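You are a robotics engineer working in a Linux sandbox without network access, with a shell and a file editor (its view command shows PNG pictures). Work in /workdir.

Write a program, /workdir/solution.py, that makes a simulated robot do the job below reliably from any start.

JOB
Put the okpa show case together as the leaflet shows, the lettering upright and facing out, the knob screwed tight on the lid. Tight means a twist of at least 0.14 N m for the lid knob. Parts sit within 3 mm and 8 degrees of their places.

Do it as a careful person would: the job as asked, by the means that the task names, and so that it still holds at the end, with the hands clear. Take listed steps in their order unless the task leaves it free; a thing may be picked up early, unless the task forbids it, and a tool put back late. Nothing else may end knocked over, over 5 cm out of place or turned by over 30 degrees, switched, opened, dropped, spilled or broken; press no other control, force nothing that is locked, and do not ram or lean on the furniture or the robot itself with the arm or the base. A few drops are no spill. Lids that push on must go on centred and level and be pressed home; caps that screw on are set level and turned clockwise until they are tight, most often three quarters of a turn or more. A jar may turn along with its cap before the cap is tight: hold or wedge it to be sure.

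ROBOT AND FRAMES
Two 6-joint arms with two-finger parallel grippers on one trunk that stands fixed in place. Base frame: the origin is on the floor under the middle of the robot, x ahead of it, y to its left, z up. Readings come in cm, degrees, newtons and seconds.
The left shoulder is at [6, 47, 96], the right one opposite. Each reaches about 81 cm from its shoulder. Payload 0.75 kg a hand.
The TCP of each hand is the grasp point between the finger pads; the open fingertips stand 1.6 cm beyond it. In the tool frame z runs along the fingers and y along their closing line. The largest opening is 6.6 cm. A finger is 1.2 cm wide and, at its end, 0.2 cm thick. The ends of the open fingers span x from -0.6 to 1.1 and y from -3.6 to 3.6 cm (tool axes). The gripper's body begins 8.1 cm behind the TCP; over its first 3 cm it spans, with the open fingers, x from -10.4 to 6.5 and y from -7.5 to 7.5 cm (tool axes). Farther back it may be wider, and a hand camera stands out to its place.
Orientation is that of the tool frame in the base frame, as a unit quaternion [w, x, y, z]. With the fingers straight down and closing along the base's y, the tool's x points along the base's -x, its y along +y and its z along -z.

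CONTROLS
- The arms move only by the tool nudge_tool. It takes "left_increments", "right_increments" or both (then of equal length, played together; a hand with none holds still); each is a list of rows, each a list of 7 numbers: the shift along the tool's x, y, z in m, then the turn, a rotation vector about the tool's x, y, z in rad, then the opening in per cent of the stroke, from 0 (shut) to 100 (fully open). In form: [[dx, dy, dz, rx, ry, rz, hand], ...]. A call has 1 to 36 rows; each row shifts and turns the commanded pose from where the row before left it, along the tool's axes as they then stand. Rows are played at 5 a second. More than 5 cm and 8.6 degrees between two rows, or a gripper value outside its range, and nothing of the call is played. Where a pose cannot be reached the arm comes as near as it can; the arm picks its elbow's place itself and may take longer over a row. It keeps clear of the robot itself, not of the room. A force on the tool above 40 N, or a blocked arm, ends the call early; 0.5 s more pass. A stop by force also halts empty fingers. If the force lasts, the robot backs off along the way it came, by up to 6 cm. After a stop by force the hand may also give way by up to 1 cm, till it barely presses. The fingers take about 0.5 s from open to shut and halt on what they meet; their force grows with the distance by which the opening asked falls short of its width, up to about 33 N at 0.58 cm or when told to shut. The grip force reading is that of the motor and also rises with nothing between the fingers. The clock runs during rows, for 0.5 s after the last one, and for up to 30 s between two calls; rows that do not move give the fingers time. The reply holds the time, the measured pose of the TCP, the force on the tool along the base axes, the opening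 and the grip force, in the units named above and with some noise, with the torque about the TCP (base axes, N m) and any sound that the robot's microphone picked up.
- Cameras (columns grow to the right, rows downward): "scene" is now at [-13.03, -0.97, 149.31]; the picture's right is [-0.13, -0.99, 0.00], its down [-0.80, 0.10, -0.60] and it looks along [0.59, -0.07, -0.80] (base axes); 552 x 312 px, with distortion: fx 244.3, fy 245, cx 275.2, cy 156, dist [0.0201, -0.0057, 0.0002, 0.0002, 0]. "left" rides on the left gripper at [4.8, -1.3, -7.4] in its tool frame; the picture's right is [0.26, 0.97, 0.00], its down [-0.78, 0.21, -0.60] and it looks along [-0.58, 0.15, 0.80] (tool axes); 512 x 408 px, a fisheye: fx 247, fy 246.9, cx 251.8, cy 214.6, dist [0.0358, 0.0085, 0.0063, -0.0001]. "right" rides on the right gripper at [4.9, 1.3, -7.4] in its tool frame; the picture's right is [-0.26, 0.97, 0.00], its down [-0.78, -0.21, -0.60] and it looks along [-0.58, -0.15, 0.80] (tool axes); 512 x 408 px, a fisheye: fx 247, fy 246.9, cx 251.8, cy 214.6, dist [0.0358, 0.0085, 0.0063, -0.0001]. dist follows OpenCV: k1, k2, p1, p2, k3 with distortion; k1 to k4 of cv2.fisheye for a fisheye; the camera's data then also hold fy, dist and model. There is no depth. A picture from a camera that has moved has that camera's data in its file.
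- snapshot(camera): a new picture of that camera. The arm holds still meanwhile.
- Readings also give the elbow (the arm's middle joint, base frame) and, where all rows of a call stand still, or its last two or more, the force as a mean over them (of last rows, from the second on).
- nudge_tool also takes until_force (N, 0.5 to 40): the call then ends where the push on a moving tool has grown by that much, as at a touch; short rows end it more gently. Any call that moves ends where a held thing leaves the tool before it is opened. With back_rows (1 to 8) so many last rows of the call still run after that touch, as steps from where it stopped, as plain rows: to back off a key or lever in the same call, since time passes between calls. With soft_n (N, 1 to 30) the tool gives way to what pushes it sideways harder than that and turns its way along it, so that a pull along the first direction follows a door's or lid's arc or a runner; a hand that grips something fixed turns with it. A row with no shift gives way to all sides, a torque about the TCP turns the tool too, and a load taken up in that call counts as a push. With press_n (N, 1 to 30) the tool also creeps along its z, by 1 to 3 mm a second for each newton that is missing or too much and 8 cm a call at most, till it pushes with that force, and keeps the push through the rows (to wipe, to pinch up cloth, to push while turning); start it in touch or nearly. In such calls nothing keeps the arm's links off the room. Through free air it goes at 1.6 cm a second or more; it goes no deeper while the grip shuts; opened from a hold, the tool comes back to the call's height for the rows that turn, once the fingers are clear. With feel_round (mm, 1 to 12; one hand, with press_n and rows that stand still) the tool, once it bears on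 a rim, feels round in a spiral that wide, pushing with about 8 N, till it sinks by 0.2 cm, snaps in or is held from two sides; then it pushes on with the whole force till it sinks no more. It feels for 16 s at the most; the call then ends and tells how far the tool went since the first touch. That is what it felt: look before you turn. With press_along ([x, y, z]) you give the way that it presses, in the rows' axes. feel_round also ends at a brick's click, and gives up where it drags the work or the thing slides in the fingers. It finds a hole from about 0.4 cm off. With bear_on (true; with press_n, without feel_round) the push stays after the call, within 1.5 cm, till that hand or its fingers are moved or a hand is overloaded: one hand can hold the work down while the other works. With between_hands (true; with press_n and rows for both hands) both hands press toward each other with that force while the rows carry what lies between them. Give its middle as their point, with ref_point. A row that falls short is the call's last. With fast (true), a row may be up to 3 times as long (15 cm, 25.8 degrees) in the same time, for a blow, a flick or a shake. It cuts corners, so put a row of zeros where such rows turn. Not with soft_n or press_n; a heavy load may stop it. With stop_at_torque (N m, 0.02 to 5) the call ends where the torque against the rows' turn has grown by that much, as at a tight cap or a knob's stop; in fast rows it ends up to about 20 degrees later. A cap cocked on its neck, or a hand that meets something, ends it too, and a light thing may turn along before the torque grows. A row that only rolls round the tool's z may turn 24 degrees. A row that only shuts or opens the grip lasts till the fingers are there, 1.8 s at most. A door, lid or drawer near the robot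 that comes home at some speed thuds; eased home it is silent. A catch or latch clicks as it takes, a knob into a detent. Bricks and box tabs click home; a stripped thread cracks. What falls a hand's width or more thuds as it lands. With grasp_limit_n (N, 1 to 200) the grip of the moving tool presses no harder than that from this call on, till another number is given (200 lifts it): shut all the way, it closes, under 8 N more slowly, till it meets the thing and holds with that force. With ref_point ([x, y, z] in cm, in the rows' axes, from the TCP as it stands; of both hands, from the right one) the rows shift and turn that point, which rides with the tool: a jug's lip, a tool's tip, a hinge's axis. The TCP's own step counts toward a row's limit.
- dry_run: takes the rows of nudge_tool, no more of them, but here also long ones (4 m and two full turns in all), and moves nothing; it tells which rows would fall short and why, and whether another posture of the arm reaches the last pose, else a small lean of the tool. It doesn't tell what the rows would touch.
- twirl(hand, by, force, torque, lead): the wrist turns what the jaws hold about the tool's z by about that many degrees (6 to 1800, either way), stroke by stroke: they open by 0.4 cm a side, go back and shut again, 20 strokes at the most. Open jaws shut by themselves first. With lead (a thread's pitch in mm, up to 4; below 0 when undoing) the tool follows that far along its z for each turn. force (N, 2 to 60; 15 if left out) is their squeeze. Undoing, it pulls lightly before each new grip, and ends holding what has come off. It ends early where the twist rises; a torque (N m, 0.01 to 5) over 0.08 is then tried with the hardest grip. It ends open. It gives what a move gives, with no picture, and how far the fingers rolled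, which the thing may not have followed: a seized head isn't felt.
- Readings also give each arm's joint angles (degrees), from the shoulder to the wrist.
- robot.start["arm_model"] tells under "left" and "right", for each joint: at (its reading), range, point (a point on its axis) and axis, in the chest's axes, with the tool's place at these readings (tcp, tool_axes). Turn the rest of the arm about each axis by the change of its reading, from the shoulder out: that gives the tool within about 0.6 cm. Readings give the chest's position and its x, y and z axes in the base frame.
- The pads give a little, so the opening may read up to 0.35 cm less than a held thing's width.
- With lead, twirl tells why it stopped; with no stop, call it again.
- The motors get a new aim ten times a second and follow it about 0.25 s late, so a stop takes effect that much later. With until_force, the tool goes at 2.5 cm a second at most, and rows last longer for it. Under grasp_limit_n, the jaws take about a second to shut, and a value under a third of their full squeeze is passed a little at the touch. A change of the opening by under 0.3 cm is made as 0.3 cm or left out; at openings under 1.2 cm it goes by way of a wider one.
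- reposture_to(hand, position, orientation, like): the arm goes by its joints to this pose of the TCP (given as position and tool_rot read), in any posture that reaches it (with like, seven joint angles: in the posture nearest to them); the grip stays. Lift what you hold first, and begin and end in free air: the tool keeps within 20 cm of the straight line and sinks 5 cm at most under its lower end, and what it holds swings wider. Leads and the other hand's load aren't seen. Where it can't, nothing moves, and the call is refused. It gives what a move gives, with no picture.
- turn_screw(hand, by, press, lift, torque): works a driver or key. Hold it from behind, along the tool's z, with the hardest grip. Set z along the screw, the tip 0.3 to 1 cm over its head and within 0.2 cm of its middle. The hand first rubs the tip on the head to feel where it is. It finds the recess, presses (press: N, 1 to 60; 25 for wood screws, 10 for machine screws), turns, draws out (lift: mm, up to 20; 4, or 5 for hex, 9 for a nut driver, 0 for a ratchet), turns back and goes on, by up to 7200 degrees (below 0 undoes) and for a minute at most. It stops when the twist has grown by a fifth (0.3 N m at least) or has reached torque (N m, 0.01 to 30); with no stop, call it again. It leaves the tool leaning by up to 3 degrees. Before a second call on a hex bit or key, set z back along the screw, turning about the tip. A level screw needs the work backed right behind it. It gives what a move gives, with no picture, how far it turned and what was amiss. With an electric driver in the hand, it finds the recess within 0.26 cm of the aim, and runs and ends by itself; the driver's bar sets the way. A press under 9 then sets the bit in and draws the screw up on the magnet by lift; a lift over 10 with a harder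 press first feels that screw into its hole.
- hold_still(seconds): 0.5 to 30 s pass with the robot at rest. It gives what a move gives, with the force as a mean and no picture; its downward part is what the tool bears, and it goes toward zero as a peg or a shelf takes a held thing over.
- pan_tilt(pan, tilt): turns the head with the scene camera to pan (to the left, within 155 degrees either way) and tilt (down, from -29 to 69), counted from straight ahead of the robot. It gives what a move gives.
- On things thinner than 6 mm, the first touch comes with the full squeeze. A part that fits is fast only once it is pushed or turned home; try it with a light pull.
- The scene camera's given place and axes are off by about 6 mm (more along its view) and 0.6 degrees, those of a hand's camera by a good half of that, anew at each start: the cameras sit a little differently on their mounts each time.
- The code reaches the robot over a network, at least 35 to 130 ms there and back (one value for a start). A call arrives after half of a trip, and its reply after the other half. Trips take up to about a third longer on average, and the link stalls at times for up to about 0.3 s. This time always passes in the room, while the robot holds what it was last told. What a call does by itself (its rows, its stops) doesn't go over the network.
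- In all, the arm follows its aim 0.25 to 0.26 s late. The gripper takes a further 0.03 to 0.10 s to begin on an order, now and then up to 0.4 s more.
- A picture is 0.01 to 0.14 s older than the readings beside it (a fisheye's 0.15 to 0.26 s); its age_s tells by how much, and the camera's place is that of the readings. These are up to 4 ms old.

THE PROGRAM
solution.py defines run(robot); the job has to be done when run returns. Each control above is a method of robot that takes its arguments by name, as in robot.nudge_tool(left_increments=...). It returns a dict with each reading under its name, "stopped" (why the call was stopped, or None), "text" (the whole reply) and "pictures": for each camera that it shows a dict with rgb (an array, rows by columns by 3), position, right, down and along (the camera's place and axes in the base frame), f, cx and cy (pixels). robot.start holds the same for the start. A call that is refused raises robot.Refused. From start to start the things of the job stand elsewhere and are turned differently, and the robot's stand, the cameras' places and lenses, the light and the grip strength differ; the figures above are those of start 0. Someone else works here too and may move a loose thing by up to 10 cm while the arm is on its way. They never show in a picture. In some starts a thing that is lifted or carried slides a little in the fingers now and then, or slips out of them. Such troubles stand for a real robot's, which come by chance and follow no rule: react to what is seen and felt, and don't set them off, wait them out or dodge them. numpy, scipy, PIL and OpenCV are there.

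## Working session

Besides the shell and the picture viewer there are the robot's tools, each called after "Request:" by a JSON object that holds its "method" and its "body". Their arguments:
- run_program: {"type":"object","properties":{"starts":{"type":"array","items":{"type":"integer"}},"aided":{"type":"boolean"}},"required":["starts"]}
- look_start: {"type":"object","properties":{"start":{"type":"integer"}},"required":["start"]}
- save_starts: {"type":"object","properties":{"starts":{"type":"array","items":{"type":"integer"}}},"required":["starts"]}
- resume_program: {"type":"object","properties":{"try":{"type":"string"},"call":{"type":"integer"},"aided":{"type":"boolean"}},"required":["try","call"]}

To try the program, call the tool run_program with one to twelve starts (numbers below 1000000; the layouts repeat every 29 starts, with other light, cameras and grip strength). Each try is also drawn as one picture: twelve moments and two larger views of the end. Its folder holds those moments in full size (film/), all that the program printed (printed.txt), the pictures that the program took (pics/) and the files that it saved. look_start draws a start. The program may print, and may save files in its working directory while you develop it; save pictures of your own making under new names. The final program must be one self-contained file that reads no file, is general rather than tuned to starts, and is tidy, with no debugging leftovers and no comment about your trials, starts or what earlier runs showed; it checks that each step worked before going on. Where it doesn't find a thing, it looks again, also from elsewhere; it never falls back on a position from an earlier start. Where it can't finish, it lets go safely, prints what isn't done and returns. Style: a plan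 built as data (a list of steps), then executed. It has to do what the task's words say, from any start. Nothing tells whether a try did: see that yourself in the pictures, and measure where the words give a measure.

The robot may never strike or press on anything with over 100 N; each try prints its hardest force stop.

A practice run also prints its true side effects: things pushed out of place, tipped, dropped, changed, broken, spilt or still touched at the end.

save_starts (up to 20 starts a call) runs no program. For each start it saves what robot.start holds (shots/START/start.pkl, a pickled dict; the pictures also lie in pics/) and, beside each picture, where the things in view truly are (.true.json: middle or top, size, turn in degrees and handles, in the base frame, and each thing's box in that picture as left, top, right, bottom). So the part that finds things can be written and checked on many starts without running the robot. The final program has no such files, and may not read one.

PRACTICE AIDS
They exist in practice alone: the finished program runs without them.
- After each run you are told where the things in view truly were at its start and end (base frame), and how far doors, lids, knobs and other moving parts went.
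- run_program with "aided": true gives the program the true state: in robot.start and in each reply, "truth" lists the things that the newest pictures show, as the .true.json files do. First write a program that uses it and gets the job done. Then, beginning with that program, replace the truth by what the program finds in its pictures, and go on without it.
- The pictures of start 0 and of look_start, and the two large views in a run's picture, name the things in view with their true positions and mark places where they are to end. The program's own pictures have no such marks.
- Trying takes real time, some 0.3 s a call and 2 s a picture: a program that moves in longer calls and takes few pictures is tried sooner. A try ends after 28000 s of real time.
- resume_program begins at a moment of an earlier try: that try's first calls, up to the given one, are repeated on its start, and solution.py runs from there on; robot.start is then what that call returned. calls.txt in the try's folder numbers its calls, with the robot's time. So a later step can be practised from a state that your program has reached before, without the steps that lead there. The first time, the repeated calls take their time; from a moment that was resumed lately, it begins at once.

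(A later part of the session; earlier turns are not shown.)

```bash
cd /workdir; cat src/c3_vision.py src/c4_world.py
```

```text
# ------------------------------------------------------------------------------------------ vision

class Picture:
    def __init__(self, data):
        self.rgb = np.asarray(data['rgb'], np.float32)
        self.focal, self.centre = np.array([data['f'], data.get('fy', data['f'])]), np.array([data['cx'], data['cy']])
        self.dist, self.fisheye = np.r_[data.get('dist', []), np.zeros(5)], data.get('model') == 'fisheye'
        axes = np.array([data['right'], data['down'], data['along']]).T
        self.given = pose(Rotation.from_matrix(axes).as_matrix(), data['position'])

    def project(self, points):
        """Pixels of points given in the camera's frame."""
        k, xy = self.dist, points[..., :2]
        if self.fisheye:
            radius = np.linalg.norm(xy, axis=-1, keepdims=True) + 1e-9
            t = np.minimum(np.arctan2(radius, points[..., 2:]), 1.6)
            return xy / radius * t * (1 + k[0] * t ** 2 + k[1] * t ** 4 + k[2] * t ** 6 + k[3] * t ** 8) * self.focal + self.centre
        xy = xy / np.maximum(points[..., 2:], 1e-3)
        r2 = np.minimum((xy ** 2).sum(-1, keepdims=True), 3)
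        return xy * (1 + k[0] * r2 + k[1] * r2 ** 2) * self.focal + self.centre

    def contains(self, pixels, border=5):
        inside = ((pixels > border) & (pixels < np.array(self.rgb.shape[1::-1]) - 1 - border)).all(-1)
        return inside & (np.linalg.norm(pixels - self.centre, axis=-1) < 277 - border) if self.fisheye else inside

    def colours(self, pixels):
        pixels = pixels.astype(np.float32)
        return np.maximum(cv2.remap(self.rgb, pixels[..., 0], pixels[..., 1], cv2.INTER_CUBIC, borderMode=cv2.BORDER_REPLICATE), 0)


def cues(rgb):
    red, green, blue = np.moveaxis(rgb, -1, 0)
    total = red + green + blue + 30
    return {'blue': (blue - red) / total * 4, 'wood': (red - blue) / total * 7, 'red': (red - green) / total * 3,
            'light': np.log(total) * 2.5}


def glass_edges(colour):
    """How much each step along lines of colours is like that onto a clear, faintly green pane: strength and likeness."""
    light, green = colour.mean(-1), colour[..., 1] - colour[..., 0]
    steps = 6.5 * gaussian_filter1d(np.stack([light / 5, green]), 2.4, axis=2, order=1)
    light = gaussian_filter1d(light, 2.4, axis=1)
    due = np.stack([(105 - light) * 0.3 / 5, 0.08 * light + 1])
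    size = np.linalg.norm(due, axis=0)
    strength = (steps * due).sum(0) / size ** 2
    stray = np.linalg.norm(steps - np.clip(strength, 0, 1.9) * due, axis=0) / size
    return strength, np.clip(1.5 * strength - 0.3, 0, 0.9) / (1 + maximum_filter1d(stray, 7, axis=1) ** 4)


def box_planes(low, high):
    return np.r_[np.c_[np.eye(3), -high], np.c_[-np.eye(3), low]]


def hidden(points, eye, solids):
    """Which points lie behind one of the convex solids (planes with outward normals)."""
    out = np.zeros(len(points), bool)
    for planes in solids:
        near, far = points @ planes[:, :3].T + planes[:, 3] + 0.03, planes[:, :3] @ eye + planes[:, 3] + 0.03
        crossing = near / np.where(near == far, 1e-9, near - far)
        enter, leave = np.where(near > far, crossing, 0).max(1), np.where(near <= far, crossing, 1).min(1)
        out |= np.maximum(enter, 0) < np.minimum(leave, 1)
    return out


@dataclass
class Probes:
    """Points on the visible edges of a shape, with the edge's direction and its inner side."""
    point: np.ndarray
    along: np.ndarray
    inward: np.ndarray
    cue: np.ndarray
    edge: np.ndarray


def probes(shape, camera, picture, solids, spacing=4.0):
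    """The camera's pose and the solids are given in the shape's frame."""
    rows, eye, to_camera = [], camera[:3, 3], inv(camera)
    for index, edge in enumerate(shape.edges):
        along = unit(edge.end - edge.start)
        sight = eye - edge.start
        sight = unit(sight - along * (sight @ along))
        facing = [sight @ n for n in (edge.normal, edge.other) if n is not None]
        if max(facing) < (0.1 if edge.other is None else 0):
            continue
        inward = np.cross(edge.normal, along) if edge.other is None else -edge.normal - edge.other
        cue = edge.crease if edge.other is not None and min(facing) > 0 else edge.cue
        if cue is None or (cue == 'glass' and abs(unit(eye - (edge.start + edge.end) / 2)[1]) < 0.3):
            continue
        line = np.linspace(edge.start, edge.end, 40)
        length = np.r_[0, np.cumsum(np.linalg.norm(np.diff(picture.project(apply(to_camera, line)), axis=0), axis=1))]
        margin = 3 if edge.crease else 1
        if length[-1] > 2 * margin:
            count = min(int((length[-1] - 2 * margin) / spacing) + 1, 40)
            places = np.linspace(margin, length[-1] - margin, 2 * count + 1)[1::2]
            rows += [(edge.start + t * (edge.end - edge.start), along, inward, cue, index)
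                     for t in np.interp(places, length, np.linspace(0, 1, 40))]
    if not rows:
        return None
    columns = [np.array(column) for column in zip(*rows)]
    seen = picture.contains(picture.project(apply(to_camera, columns[0]))) & ~hidden(columns[0], eye, solids)
    return Probes(*[column[seen] for column in columns]) if seen.sum() >= 8 else None


def scan(picture, camera, probe, width):
    """Looks across each probe: pixel, normal, offsets, gradient in linear light, and likeness to the edge."""
    to_camera = inv(camera)
    pixel, ahead, inside = (picture.project(apply(to_camera, probe.point + 0.01 * d)) for d in (0, probe.along, probe.inward))
    tangent = unit(ahead - pixel)
    normal = tangent[:, ::-1] * [1, -1]
    normal *= np.where(((inside - pixel) * normal).sum(1) < 0, -1, 1)[:, None]
    offsets = np.arange(-width - 4, width + 4.1, 0.5)
    line = pixel[:, None] + normal[:, None] * offsets[:, None]
    colour = np.mean([picture.colours(line + tangent[:, None] * k) for k in range(-2, 3)], 0)
    contrast, gradient = (np.linalg.norm(gaussian_filter1d(c, 1.2, axis=1, order=1), axis=2) for c in (colour, colour ** 2))
    likeness = contrast / (contrast + 2.5) * picture.contains(line, 1)
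    maps = cues(colour)
    for cue in set(probe.cue) - {'any'}:
        rows = probe.cue == cue
        if cue == 'crease':
            likeness[rows] *= 0.5
        elif cue == 'glass':
            wide = np.mean([picture.colours(line[rows] + tangent[rows, None] * k) for k in range(-4, 5)], 0)
            gradient[rows], likeness[rows] = glass_edges(wide)
            likeness[rows] *= picture.contains(line[rows], 1)
        else:
            level = maps[cue.strip('-')][rows] * (-1 if cue[0] == '-' else 1)
            likeness[rows] *= np.clip(2 * (np.roll(level, -5, 1) - np.roll(level, 5, 1)) - 0.2, 0, 1)
    return pixel, normal, offsets[8:-8], gradient[:, 8:-8], likeness[:, 8:-8]


def nearest_edges(offsets, gradient, likeness):
    """For each probe the offset of the best edge near it, to a fraction of a pixel, and its likeness."""
    rows = np.arange(len(gradient))
    likeness = likeness * (gradient >= np.roll(gradient, 1, 1)) * (gradient >= np.roll(gradient, -1, 1))
    likeness[:, [0, -1]] = 0
    at = np.clip((likeness * np.exp(-0.5 * (offsets / 1.5) ** 2)).argmax(1), 1, len(offsets) - 2)
    before, top, after = (gradient[rows, at + k] for k in (-1, 0, 1))
    return offsets[at] + np.clip(0.25 * (before - after) / np.minimum(before - 2 * top + after, -1e-6), -0.5, 0.5), likeness[rows, at]


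@dataclass
class Match:
    """Camera pose in a shape's frame as its edges give it, with the information and the share of edges found."""
    camera: np.ndarray
    information: np.ndarray
    slope: np.ndarray
    share: float
    count: int
    probe: Probes
    found: np.ndarray


def match(picture, shape, guess, covariance, solids):
    """Fits a shape to a picture: a random search within the covariance, then robust least squares."""
    random, prior, change = np.random.default_rng(0), np.linalg.inv(covariance), np.zeros(6)
    width = None
    for finishing in range(8):
        camera = guess @ exp(change)
        probe = probes(shape, camera, picture, solids)
        if probe is None:
            return None
        base = picture.project(apply(inv(camera), probe.point))
        motion = np.stack([picture.project(apply(inv(guess @ exp(change + 1e-4 * d)), probe.point)) - base for d in np.eye(6)], -1) / 1e-4
        if width is None:
            doubt = np.percentile(np.sqrt(np.einsum('nij,jk,nik->n', motion, covariance, motion)), 75)
            width, scope = float(np.clip(np.ceil(2.5 * doubt), 4, 32)), 1.0
        pixel, normal, offsets, gradient, likeness = scan(picture, camera, probe, width)
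        jacobian, rows = np.einsum('ni,nij->nj', normal, motion), np.arange(len(pixel))
        weight = np.minimum(1, 5 / np.bincount(probe.edge)[probe.edge])
        if width >= 4:
            mean, scatter = np.zeros(6), covariance * scope ** 2 * 1.5
            for blur in width / np.array([5, 7, 10, 14, 20]):
                score = gaussian_filter1d(maximum_filter1d(likeness ** 2, 2 * int(blur) + 1, axis=1), 2 * blur, axis=1, mode='constant')
                trials = random.multivariate_normal(mean, scatter, 1200, method='eigh', check_valid='ignore')
                columns = np.clip(np.rint(2 * (trials @ jacobian.T + width)).astype(int), 0, len(offsets) - 1)
                total = score[rows, columns] @ np.sqrt(weight) - 0.25 * np.einsum('ni,ij,nj->n', trials + change, prior, trials + change)
                best = trials[np.argsort(-total)[:50]]
                mean, scatter = best.mean(0), np.cov(best.T) * 1.5
            change, width, scope = change + mean, (np.ceil(width * 0.45) if width > 9 else 3.0), scope * 0.45
            continue
        (offset, quality), step = nearest_edges(offsets, gradient, likeness), np.zeros(6)
        for _ in range(8):
            trust = weight * quality ** 2 * (quality > 0.12) / (1 + ((offset - jacobian @ step) / (0.3 * width)) ** 2) ** 2 / 0.35 ** 2
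            information = jacobian.T @ (jacobian * trust[:, None])
            step = np.linalg.solve(information + prior, jacobian.T @ (trust * offset) - prior @ change)
        change, width = change + step, width - 0.5
        if width < 2:
            break
    residual = offset - jacobian @ step
    found = (quality > 0.2) & (np.abs(residual) < 1)
    return Match(guess @ exp(change), information, jacobian.T @ (trust * residual), found.mean(), int(found.sum()), probe, found)


# ----------------------------------------------------------------------------- estimate of the room

class Thing:
    """A frame that rides on its parent, with six entries in the world's covariance."""

    def __init__(self, world, name, parent, local, covariance, shape=None):
        self.world, self.name, self.parent, self.local, self.shape = world, name, parent, local, shape
        self.at = world.enrol(self, covariance)

    @property
    def pose(self):
        return self.local if self.parent is None else self.parent.pose @ self.local

    def jacobian(self):
        out = np.zeros((6, len(self.world.covariance))) if self.parent is None else self.parent.jacobian()
        out[:, self.at] += adjoint(self.pose)
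        return out

    def correct(self, change):
        self.local = self.local @ exp(change)

    def solids(self):
        return [] if self.shape is None else [box_planes(*box) @ inv(self.pose) for box in self.shape.screens]


class Hand:
    """The true tool frame: the read joint angles plus lasting offsets and backlash."""
    OFFSET, PLAY, PLAY_TRAVEL = 2.0, np.array([0.17, 0.08, 0.08, 0.15, 0.12, 0.2]), np.array([0.5, 10, 10, 1, 3, 0.5])

    def __init__(self, world, name, readings):
        self.world, self.name, self.side, self.shape = world, name, 1 if name == 'left' else -1, None
        self.base = Thing(world, name + ' base', None, shift(*shoulder(self.side)), spread(0.15, 0.15, 0.15, 0.15, 0.15, 0.15))
        self.at = world.enrol(self, np.diag(np.radians(np.r_[[self.OFFSET] * 6, self.PLAY]) ** 2))
        self.errors, self.joints = np.zeros(12), None
        self.take(readings)

    def take(self, readings):
        w, *xyz = readings[self.name + '_tool_rot']
        self.read = pose(Rotation.from_quat([*xyz, w]).as_matrix(), readings[self.name + '_position'])
        self.opening, self.force = readings[self.name + '_opening'], np.array(readings[self.name + '_contact_force'])
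        joints = np.delete(np.array(readings[self.name + '_joint angles'], float), 2)
        if self.joints is not None:
            self.slacken(np.maximum(np.abs(joints - self.joints) - 0.11, 0))
        self.joints = joints

    def slacken(self, travel):
        """Joints that have moved forget their backlash, and their offsets drift a little."""
        keep, covariance = np.r_[np.ones(6), np.exp(-travel / self.PLAY_TRAVEL)], self.world.covariance
        self.errors *= keep
        covariance[self.at] *= keep[:, None]
        covariance[:, self.at] *= keep
        covariance[self.at, self.at] += np.diag(np.radians(1) ** 2 * np.r_[0.015 ** 2 * travel, self.PLAY ** 2 * (1 - keep[6:] ** 2)])

    @property
    def offsets(self):
        return self.errors[:6] + self.errors[6:]

    @property
    def mount(self):
        return self.base.pose @ shift(*-shoulder(self.side))

    @property
    def pose(self):
        return self.mount @ forward(self.joints + self.offsets, self.side) @ inv(forward(self.joints, self.side)) @ self.read

    def posture(self, tool):
        """Joint readings at which the tool truly has this pose."""
        return inverse(inv(self.mount) @ tool, self.side) - self.offsets

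    def jacobian(self):
        out = self.base.jacobian()
        out[:, self.at] = np.tile(screws(self.joints + self.offsets, self.side), 2)
        return out

    def correct(self, change):
        self.errors = self.errors + np.degrees(change)

    def solids(self):
        back, forearm = inv(self.pose), inv(links(self.joints + self.offsets, self.side)[2])
        hulls = [ConvexHull(finger_corners(self.opening, side)).equations - [0, 0, 0, 0.1] for side in (1, -1)]
        hulls += [box_planes(*box) for box in BODY_BOXES]
        return [planes @ back for planes in hulls] + [box_planes(*block(17, 3.5, -3.5, 3.5, x=15)) @ forearm]


class World:
    """One Kalman filter over the arms' errors, the cameras' mounts and the poses of all things."""

    def __init__(self):
        self.members, self.covariance = [], np.zeros((0, 0))

    def enrol(self, member, covariance):
        at = slice(len(self.covariance), len(self.covariance) + len(covariance))
        self.covariance = np.pad(self.covariance, (0, len(covariance)))
        self.covariance[at, at] = covariance
        self.members.append(member)
        return at

    def relation(self, frame, base):
        """Pose of a frame in another, and how it changes with the state."""
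        return inv(base.pose) @ frame.pose, adjoint(inv(frame.pose)) @ (frame.jacobian() - base.jacobian())

    def doubt(self, frame, base):
        jacobian = self.relation(frame, base)[1]
        return jacobian @ self.covariance @ jacobian.T + spread(*[0.003] * 6)

    def fuse(self, frame, base, measured, information, slope=np.zeros(6)):
        """Takes in a measured pose of a frame in another."""
        total = np.zeros(len(self.covariance))
        for _ in range(3):
            now, jacobian = self.relation(frame, base)
            gain = self.covariance @ jacobian.T @ np.linalg.inv(np.eye(6) + information @ jacobian @ self.covariance @ jacobian.T)
            change = gain @ (slope + information @ (jacobian @ total - log(inv(measured) @ now))) - total
            for member in self.members:
                member.correct(change[member.at])
            total += change
        self.covariance -= gain @ information @ jacobian @ self.covariance
        self.covariance = (self.covariance + self.covariance.T) / 2

    def attach(self, thing, parent):
        """From now on the thing rides on this parent, where it is."""
        local, jacobian = self.relation(thing, parent)
        mapping = np.eye(len(self.covariance))
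        mapping[thing.at] = jacobian
        self.covariance = mapping @ self.covariance @ mapping.T
        thing.parent, thing.local = parent, local

    def put(self, thing, parent, local, covariance):
        """Forgets where the thing was and starts from this guess."""
        self.covariance[thing.at] = self.covariance[:, thing.at] = 0
        self.covariance[thing.at, thing.at] = covariance
        thing.parent, thing.local = parent, local

    def loosen(self, thing, covariance, about=np.eye(4)):
        """The thing may have moved by this much, counted at a frame given in its own."""
        self.covariance[thing.at, thing.at] += adjoint(about) @ covariance @ adjoint(about).T

    def measure(self, picture, camera, thing, extra=np.zeros((6, 6))):
        guess = inv(thing.pose) @ camera.pose
        solids = [planes @ thing.pose for member in self.members for planes in member.solids()]
        back = adjoint(inv(guess))
        return match(picture, thing.shape, guess, self.doubt(camera, thing) + back @ extra @ back.T, solids)

    def observe(self, picture, camera, thing):
        """Refines the estimate with the thing's edges in this picture, if enough of them are there."""
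        result = self.measure(picture, camera, thing)
        good = result is not None and result.share >= thing.shape.share and result.count >= 10
        if good:
            self.fuse(camera, thing, result.camera, result.information, result.slope)
        self.seen(picture, camera, thing, result, good)  # DEV
        return good

    def seen(self, *a):  # DEV
        pass  # DEV
```

```bash
cd /workdir; cat src/c5_arm.py src/c6_planning.py
```

```text
# ------------------------------------------------------------------------------------------ motion

STROKE = 6.61


class Arm(Hand):
    """Commands one arm.  The rows are relative, so the arm keeps its own account of the commanded pose."""
    FRICTION, LEARNING = np.array([0.26, 0.66, 0.36, 0.06, 0.06, 0.12]), np.array([0.5, 0.5, 0.5, 0.3, 0.3, 0.3])

    def __init__(self, world, name, start):
        super().__init__(world, name, start)
        self.mounting = inv(self.read) @ Picture(start['pictures'][name]).given
        self.camera = Thing(world, name + ' camera', self, self.mounting, spread(0.25, 0.25, 0.35, 0.25, 0.25, 0.25))
        self.sag, self.drag = np.array([0, -1.1, -0.5, 0, 0, 0.0]), np.zeros(6)
        self.grip, self.held = 100.0, None
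        self.anchor()

    def anchor(self):
        self.aim = self.command(self.joints + self.sag)

    def command(self, joints):
        return forward(joints, self.side)

    def rows(self, aims):
        out = []
        for aim in aims:
            change, self.aim = log(inv(self.aim) @ aim), aim
            out.append([*map(float, change[:3] / 100), *map(float, change[3:]), float(self.grip)])
        return out

    def aims(self, postures):
        """Commanded poses that make up for sag and friction along these postures."""
        out, last = [], inverse(self.read, self.side)
        for posture in postures:
            self.drag = np.clip(self.drag + 5 * (posture - last), -self.FRICTION, self.FRICTION)
            out.append(self.command(posture + self.sag + self.drag))
            last = posture
        return out

    def learn_sag(self, travel):
        """After a move through free air, splits each joint's lag into sag and friction."""
        lag = wrap(inverse(self.aim, self.side) - inverse(self.read, self.side))
        self.sag += self.LEARNING * (1 + min(travel / 10, 1)) * (lag - self.drag - self.sag)
        self.sag[:3] = np.clip(self.sag, lag - self.FRICTION, lag + self.FRICTION)[:3]
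        self.drag = np.clip(lag - self.sag, -self.FRICTION, self.FRICTION)

    def line(self, goal, step=1.0, angle=3.0):
        """Postures on the straight way to a true tool pose."""
        return [self.posture(tool) for tool in between(self.pose, goal, step, angle)]


class Robot:
    """The two arms and three cameras, and the world as they know it."""

    def __init__(self, link):
        self.link, self.world = link, World()
        self.arms = [Arm(self.world, name, link.start) for name in ('left', 'right')]
        self.left, self.right = self.arms
        self.scene_camera = Thing(self.world, 'scene camera', None, Picture(link.start['pictures']['scene']).given,
                                  spread(0.5, 0.5, 0.8, 0.5, 0.5, 0.5))

    def take(self, reply):
        for arm in self.arms:
            arm.take(reply)
        return reply

    def play(self, aims, rest=1, **options):
        """Plays commanded poses, given by arm; returns why the motion ended early, if it did."""
        count = max(map(len, aims.values())) + rest
        aims = {arm: list(poses) + [poses[-1]] * (count - len(poses)) for arm, poses in aims.items()}
        for first in range(0, count, 36):
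            rows = {arm.name + '_increments': arm.rows(poses[first:first + 36]) for arm, poses in aims.items()}
            reply = self.take(self.link.nudge_tool(**rows, **options))
            reason = reply['stopped'] or ('out of reach' if 'out of reach' in reply['text'] else None)
            if reason:
                for arm in aims:
                    arm.anchor()
                return reason
        return None

    def follow(self, paths, **options):
        """Moves arms through free air along postures."""
        reason = self.play({arm: arm.aims(postures) for arm, postures in paths.items()}, **options)
        if reason:
            raise Trouble(f'the arm stopped on its way: {reason}')
        for arm, postures in paths.items():
            arm.learn_sag(np.ptp(postures, axis=0).max())

    def glide(self, arm, goal, step=1.0):
        self.follow({arm: arm.line(goal, step, 3 * step)})

    def set_grip(self, arm, width, **options):
        arm.grip = float(np.clip(100 * width / STROKE, 0, 100))
        self.play({arm: [arm.aim]}, **options)

    def snapshot(self, arm=None):
        """A new picture of an arm's camera, or of the scene camera, and that camera."""
        name = 'scene' if arm is None else arm.name
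        return Picture(self.link.snapshot(camera=name)['pictures'][name]), self.scene_camera if arm is None else arm.camera

    def look(self, arm, things):
        """Refines the estimate with one picture; returns the things that were seen where expected."""
        picture, camera = self.snapshot(arm)
        return [thing for thing in things if self.world.observe(picture, camera, thing)]


def paced(waypoints, side, step=3.5, angle=7.0):
    """Postures along straight joint moves, one a row, with a gentle start and end."""
    fine = np.vstack([np.linspace(a, b, 60) for a, b in zip(waypoints, waypoints[1:])])
    tools = forward(fine, side)
    moves = np.linalg.norm(np.diff(tools[:, :3, 3], axis=0), axis=1)
    turns = np.degrees((Rotation.from_matrix(tools[:-1, :3, :3]).inv() * Rotation.from_matrix(tools[1:, :3, :3])).magnitude())
    time = np.r_[0, np.cumsum(np.max([moves / step, turns / angle, np.abs(np.diff(fine, axis=0)).max(1) / 9], 0) + 1e-9)]
    count = int(time[-1]) + 3
    speed = np.minimum(1, np.minimum(np.arange(1, count + 1), np.arange(count, 0, -1)) / 3)
    return [np.array([np.interp(t, time, joint) for joint in fine.T]) for t in np.cumsum(speed) / speed.sum() * time[-1]]


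# ---------------------------------------------------------------------------------------- planning

PLATFORM = block(25, 70, 0, 84, x=-5.5)
TABLE = block(60, 150, -5, 0, x=75)
UPPER_ARM_BOX, FOREARM_BOX = block(5.5, 4.5, -12, 33, x=2.5), block(18, 3.5, -3.5, 3.5, x=15)
BODY_POINTS = np.vstack([box_points(*box, 2.6) for box in GRIPPER_BOXES])
FOREARM_POINTS = np.linspace((0, 0, 0), (FOREARM, 0, 0), 8)


def hand_points(opening):
    """Points on the gripper, in the tool frame, and the room that each of them needs."""
    sections = np.array([finger_corners(opening, side) for side in (1, -1)]).reshape(2, 3, 4, 3)
    rings = np.concatenate([np.linspace(sections[:, 0], sections[:, 1], 7), sections[None, :, 2]])
    fingers = np.concatenate([rings, (rings[:, :, :2] + rings[:, :, 2:]) / 2], 2).reshape(-1, 3)
    return np.vstack([fingers, BODY_POINTS]), np.r_[np.interp(fingers[:, 2], (-4.5, 1.5), (0.5, 0.1)), np.full(len(BODY_POINTS), 0.9)]


def gripper_boxes(tool, opening):
    return [(tool, box) for box in GRIPPER_BOXES + [block(2.7, opening / 2 + 3, -8.1, -3), block(1.5, opening / 2 + 1.5, -3, 1.6)]]


def arm_boxes(arm, joints=None):
    frames = links((arm.joints if joints is None else joints) + arm.offsets, arm.side)
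    return [(frames[1], UPPER_ARM_BOX), (frames[2], FOREARM_BOX)] + gripper_boxes(frames[-1], arm.opening)


def boxes_of(thing, at=None):
    return [(thing.pose if at is None else at, box) for box in thing.shape.boxes]


class Space:
    """Boxes, each with its pose, to keep clear of."""

    def __init__(self, boxes):
        self.boxes = [(inv(at @ shift(*(low + high) / 2)), (high - low) / 2) for at, (low, high) in boxes]

    def distance(self, points, limit=8.0):
        """For each row of points, the distance of each point from the nearest box."""
        out = np.full(points.shape[:-1], limit)
        middle = points.mean(1)
        radius = np.linalg.norm(points - middle[:, None], axis=2).max(1)
        for back, half in self.boxes:
            rows = np.linalg.norm(np.maximum(np.abs(apply(back, middle)) - half, 0), axis=1) < radius + limit
            if rows.any():
                excess = np.abs(apply(back, points[rows])) - half
                out[rows] = np.minimum(out[rows], np.linalg.norm(np.maximum(excess, 0), axis=2) + np.minimum(excess.max(2), 0))
        return out

    def hand_room(self, tools, opening):
        points, need = hand_points(opening)
        return (self.distance(apply(np.array(tools), points)) - need).min(1)

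    def room(self, arm, postures, opening, load=None):
        """Spare room round the arm, and round the points of its load, in each posture."""
        frames = links(np.array(postures) + arm.offsets, arm.side)
        room = np.minimum(self.hand_room(frames[-1], opening), self.distance(apply(frames[2], FOREARM_POINTS), 14.0).min(1) - 5.5)
        return room if load is None else np.minimum(room, self.distance(apply(frames[-1], load)).min(1))


def strain(arm, postures):
    """A cost for each posture that is zero in comfort and infinite out of range."""
    q = np.atleast_2d(postures)
    elbow = np.minimum(q[:, 2], q[:, 2] + arm.offsets[2])
    margin = np.min([(elbow - 25) / 26, (150 - q[:, 2]) / 15, (q[:, 1] + 80) / 15, (66 - q[:, 1]) / 10, (q[:, 4] - 12) / 15,
                     (120 - q[:, 4]) / 15, (120 - np.abs(q[:, 3])) / 30, (168 - np.abs(q[:, 5])) / 15, (100 - np.abs(q[:, 0])) / 15], 0)
    return np.where(margin > 0, 1.5 * (1 - np.minimum(margin, 1)) ** 2 + (np.maximum(42 - elbow, 0) / 7) ** 2, np.inf)


def route(arm, goal, space, opening, load=None):
    """Waypoints (postures) from where the arm is to a true tool pose, clear of everything."""
    ends = [inverse(arm.read, arm.side), arm.posture(goal)]
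    end_places = forward(np.array(ends), arm.side)[:, :3, 3]
    end_rooms = space.room(arm, ends, opening, load)

    def clear(a, b):
        postures = np.linspace(a, b, int(np.abs(b - a).max() / 2.0) + 3)
        away = np.linalg.norm(forward(postures, arm.side)[:, None, :3, 3] - end_places, axis=2)
        need = np.minimum(2.5, (np.minimum(0.8 * end_rooms, end_rooms - 0.15) + 0.15 * away).min(1))
        return (space.room(arm, postures, opening, load) >= need).all()

    def near(tool):
        inward = unit((shoulder(arm.side) - tool[:3, 3]) * [1, 1, 0])
        moves = [up * Z + back * way for up in (0, 5, 10, 17) for back in (0, 6, 13) for way in (inward, -X) if back or way is inward]
        vias = [arm.posture(shift(*move) @ tool) for move in moves[1:] if stretch(shift(*move) @ tool, arm.side) < REACH]
        return [via for via in vias if np.isfinite(strain(arm, via)[0])]

    if clear(*ends):
        return ends
    random = np.random.default_rng(1)
    loose = [ends[0] + (ends[1] - ends[0]) * random.uniform(0, 1, 6) + random.normal([0, -12, 5, 0, 0, 0], [14, 14, 16, 15, 18, 15])
             for _ in range(60)]
    nodes = np.array(ends + near(arm.pose) + near(goal) + [q for q in loose if np.isfinite(strain(arm, q)[0])])
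    length = np.linalg.norm((nodes[:, None] - nodes) * [1, 1, 0.7, 0.3, 0.4, 0.2], axis=2) + 6
    blocked = np.r_[False, False, space.room(arm, nodes[2:], opening, load) < np.minimum(1.5, end_rooms.min())]
    length[blocked], length[:, blocked], length[0, 1], checked = np.inf, np.inf, np.inf, set()
    for _ in range(400):
        previous = dijkstra(length, indices=0, return_predecessors=True)[1]
        if previous[1] < 0:
            break
        path = [1]
        while path[0] != 0:
            path.insert(0, previous[path[0]])
        for leg in zip(path, path[1:]):
            if leg not in checked and not clear(*nodes[list(leg)]):
                length[leg] = np.inf
                break
            checked.add(leg)
        else:
            return list(nodes[path])
    raise Trouble(f'no clear way for the {arm.name} arm')


@dataclass
class Kind:
    """How parts of one kind are held: grasps (tool pose in the part's frame, cost), and sizes."""
    shape: Shape
    grasps: list
    width: float
    opening: float
    stand_depth: float
    seat_depth: float
    give: float
    feet: list
    sights: list
    drops: tuple = (0.0,)
    leans: tuple = (0.0,)


def make_kind(shape, grasps, width, opening, *more):
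    space = Space([(np.eye(4), box) for box in shape.boxes])
    rooms = space.hand_room([grasp for grasp, _ in grasps], width + 1.3)
    return Kind(shape, [grasp for grasp, room in zip(grasps, rooms) if room > 0], width, opening, *more)


def slants(azimuths, tilts):
    """Tool orientations and their costs; the camera sees the work best from the low side."""
    return [(pointing(azimuth, tilt, roll), (tilt / 40) ** 2 + 0.3 * bool(roll))
            for azimuth in azimuths for tilt in tilts for roll in (0, 180) if tilt or not roll]


def stacked(outline, *heights):
    return [(x, y, z) for x, y in outline for z in heights]


def post_kind():
    grasps = [(shift(z=height) @ slant, cost + extra) for height, extra in ((13.5, 0.1), (11.0, 0), (8.0, 0.2))
              for slant, cost in slants((0, 90, 180, 270), range(0, 71, 10))]
    return make_kind(post_shape(), grasps, 2 * POST_HALF, 3.8, RACK_TOP - BOARD_TOP, SOCKET_DEPTH, 0.5, oblong(0.8, 0.8),
                     stacked(oblong(1.3, 1.3), SOCKET_DEPTH + 0.1, 4.5, 10))


def pane_kind(half_length):
    grasps = [(shift(x, 0, PANE_HEIGHT - 1.3) @ slant, cost + (x / 5) ** 2) for x in (0, 1.5, -1.5, 3, -3, 4.5, -4.5)
              for slant, cost in slants((0, 180), range(0, 61, 10))]
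    return make_kind(pane_shape(half_length), grasps, 2 * PANE_HALF, 2.4, 2.1, POST_LENGTH - SOCKET_DEPTH, 0.5,
                     oblong(half_length, 0), stacked(oblong(half_length, 0)[:2], 15, 18, 22) + [(0, 0, 12.6)],
                     (0.0, 1.0, 2.0, 3.0), (0.0, 3.0))


def down_to(height, slant, aside=0.0):
    """A grasp on an upright axis with the fingertips just across it and their lowest point at this height."""
    sine = np.linalg.norm(slant[:2, 2])
    tool = slant @ shift(-max(aside, 0.6 * sine), 0, sine - 1.56)
    return shift(z=height - apply(tool, finger_corners(0, 1)[:4])[:, 2].min()) @ tool


def frame_kind():
    bars = [(shift(x, side * SOCKET_AT[1]), (0, 180), (x / 6) ** 2) for side in (1, -1) for x in (0, 3, -3, 6, -6)]
    bars += [(shift(side * SOCKET_AT[0], y), (90, 270), 0.8 + (y / 5) ** 2) for side in (1, -1) for y in (0, 3, -3)]
    grasps = [(at @ down_to(0.3, slant, 0.3), 2 * cost + extra) for at, azimuths, extra in bars
              for slant, cost in slants(azimuths, range(0, 41, 10))]
    return make_kind(frame_shape(), grasps, CASE_HALF[0] - FRAME_INNER[0], 5.2, 0.5, FRAME_SOCKET, 2.0, oblong(*SOCKET_AT),
                     stacked(oblong(CASE_HALF[0] + 0.3, CASE_HALF[1] + 0.3), 0, 3))


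def lid_kind():
    grasps = [(down_to(LID_PLATE[1] + 0.25, slant, 0.25), cost) for slant, cost in slants(range(0, 360, 15), range(0, 51, 10))]
    return make_kind(lid_shape(), grasps, 2 * BOSS_RADIUS, 4.8, 0.5, LID_PLATE[0], 3.0, oblong(*LID_PLUG),
                     stacked(oblong(*SOCKET_AT), 0.9, 3))


def knob_kind():
    grasps = [(down_to(0.45, slant), cost) for slant, cost in slants(range(0, 360, 18), range(0, 51, 10))]
    return make_kind(knob_shape(), grasps, 2 * KNOB_RADIUS, 5.4, 0.5, STUD_TOP - THREAD_START, 10.0, [(0, 0)],
                     stacked(oblong(1.5, 1.5), -1.6, 0.6, 2.5))


@dataclass
class Hold:
    """A way for one arm to have a part in hand where it rests: let go this far above, and leave by this move."""
    arm: Arm
    grasp: np.ndarray
    cost: float
    exit: np.ndarray
    drop: float
    lean: np.ndarray

    def tool(self, rest):
        return rest @ self.lean @ self.grasp


EXITS = [shift(z=-7), shift(3.5, 0, -4), shift(-3.5, 0, -4), shift(z=-4.5), shift(4, 0, -1), shift(-4, 0, -1)]


def hold(arm, kind, grasp, rest, rise, space, drops=(0.0,), lean=np.eye(4)):
    """The hold with this grasp on a part that rests at this pose and has to rise so far, or None."""
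    rest = rest @ lean
    if stretch(shift(z=rise) @ rest @ grasp, arm.side) > REACH + 1.3:
        return None
    itself = Space([(rest, box) for box in kind.shape.boxes])
    for drop in drops:
        tool = shift(z=drop) @ rest @ grasp
        postures = [arm.posture(shift(z=height) @ rest @ grasp) for height in np.linspace(drop, rise, 4)]
        cost = strain(arm, postures).max()
        if not np.isfinite(cost) or np.ptp(postures, axis=0).max() > 60:
            return None
        room = space.room(arm, postures, kind.opening).min()
        for way in EXITS if room > 0 else ():
            out = [arm.posture(tool @ way), arm.posture(between(tool, tool @ way, 2.5)[0])]
            if (np.isfinite(strain(arm, out)).all() and np.abs(out[0] - postures[0]).max() < 45
                    and space.room(arm, out, kind.opening).min() > 0 and itself.hand_room([tool @ way], kind.width)[0] > 1.2):
                cost = max(cost, strain(arm, out).max()) + 0.35 * drop + 0.6 * max(0.0, 1 - room) + apart(lean, np.eye(4))[1] / 3
                return Hold(arm, grasp, cost, way, drop, lean)
    return None


def sharing(kind, grasp):
    """Which of a kind's grasps leave room for a hand with this one, also as either of them backs off."""
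    grasps, opening = np.array([other for other, _ in kind.grasps]), kind.opening
    here, backed = (Space(gripper_boxes(grasp @ way, opening)) for way in (np.eye(4), EXITS[0]))
    return np.min([here.hand_room(grasps, opening), here.hand_room(grasps @ EXITS[0], opening), backed.hand_room(grasps, opening)], 0) > 0.8


def meeting(kind, giver, taker, space):
    """A pose in the air at which one arm can hand a part to the other, or None."""
    options = []
    for x, y, yaw in itertools.product((30, 37, 44), (-9, 0, 9), range(0, 360, 20)):
        at = flat(x, y, 93.5, yaw)
        if max(stretch(at @ h.grasp, h.arm.side) for h in (giver, taker)) < REACH - 1:
            postures = [[h.arm.posture(at @ h.grasp @ way) for way in (np.eye(4), EXITS[0])] for h in (giver, taker)]
            cost = sum(strain(h.arm, q).max() + abs(q[0][3]) / 200 for h, q in zip((giver, taker), postures))
            if np.isfinite(cost):
                options.append((cost, at, postures))
    for cost, at, (giving, taking) in sorted(options, key=lambda option: option[0])[:5]:
        if min(space.room(giver.arm, giving, kind.opening).min(), space.room(taker.arm, taking, kind.opening).min(),
               Space(arm_boxes(giver.arm, giving[0])[:2]).room(taker.arm, taking, kind.opening).min()) > 2:
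            return at
    return None


POST_SEATS = [flat(*SOCKET_AT * corner, PLINTH_TOP - SOCKET_DEPTH, 180 + 90 * i) for i, corner in enumerate(CORNERS)]
SHORT_SEATS = [flat(side * SOCKET_AT[0], 0, PLINTH_TOP, side * 90) for side in (1, -1)]
LONG_SEATS = [flat(0, side * SOCKET_AT[1], PLINTH_TOP, 90 + side * 90) for side in (1, -1)]
FRAME_SEAT = shift(z=PLINTH_TOP - SOCKET_DEPTH + POST_LENGTH - FRAME_SOCKET)
LID_SEAT = shift(z=FRAME_HEIGHT - LID_PLATE[0])
KNOB_SEAT = shift(z=THREAD_START)
HALF_TURN, HOVER, RELAY_COST = turn('z', 180), 1.5, 2.5


def upright(grasps):
    return [(grasp, cost) for grasp, cost in grasps if grasp[2, 2] < -0.999]


def reach_cost(side, grasps, places):
    """For each place (an array of poses) a rough cost of having a part in hand there, from the wrist's reach alone."""
    wrists = apply(places, [grasp[:3, 3] - WRIST_TO_TCP * grasp[:3, 2] for grasp, _ in grasps])
    beyond = np.maximum(np.linalg.norm(wrists - shoulder(side), axis=2) - 55, 0)
    return (np.array([cost for _, cost in grasps]) + (beyond / 3) ** 2 + 4 * np.maximum(beyond - 3.3, 0)).min(1)


def work_place(plinth, boards, jobs):
    """Where on the table the plinth is best reached for all jobs: (grasps, raised seat, the side that fetches, relay cost)."""
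    front = min(apply(board.pose, np.c_[oblong(*BOARD_HALF), np.zeros(4)])[:, 0].min() for board in boards) - 1.5
    here = plinth.pose
    places = np.array([flat(x, y, here[2, 3], heading(here) + yaw) for x in front + np.arange(9.5, 22, 1.0)
                       for y in np.arange(-26, 26, 1.0) for yaw in range(-28, 29, 4)])
    corners = apply(places, np.c_[oblong(*CASE_HALF), np.zeros(4)])
    spare = corners[..., 0].min(1) - front
    for board, side in zip(boards, (1, -1)):
        spare = np.minimum(spare, (-side * apply(inv(board.pose), corners)[..., 1]).min(1) - BOARD_HALF[1] - 0.9)
    usable = spare >= min(0, spare.max())
    places = places[usable]
    cost = 0.01 * np.linalg.norm(places[:, :3, 3] - here[:3, 3], axis=1)
    for grasps, seat, side, relay in jobs:
        cost += np.minimum(reach_cost(side, grasps, places @ seat), reach_cost(-side, grasps, places @ seat) + relay)
    return places[cost.argmin()]
```

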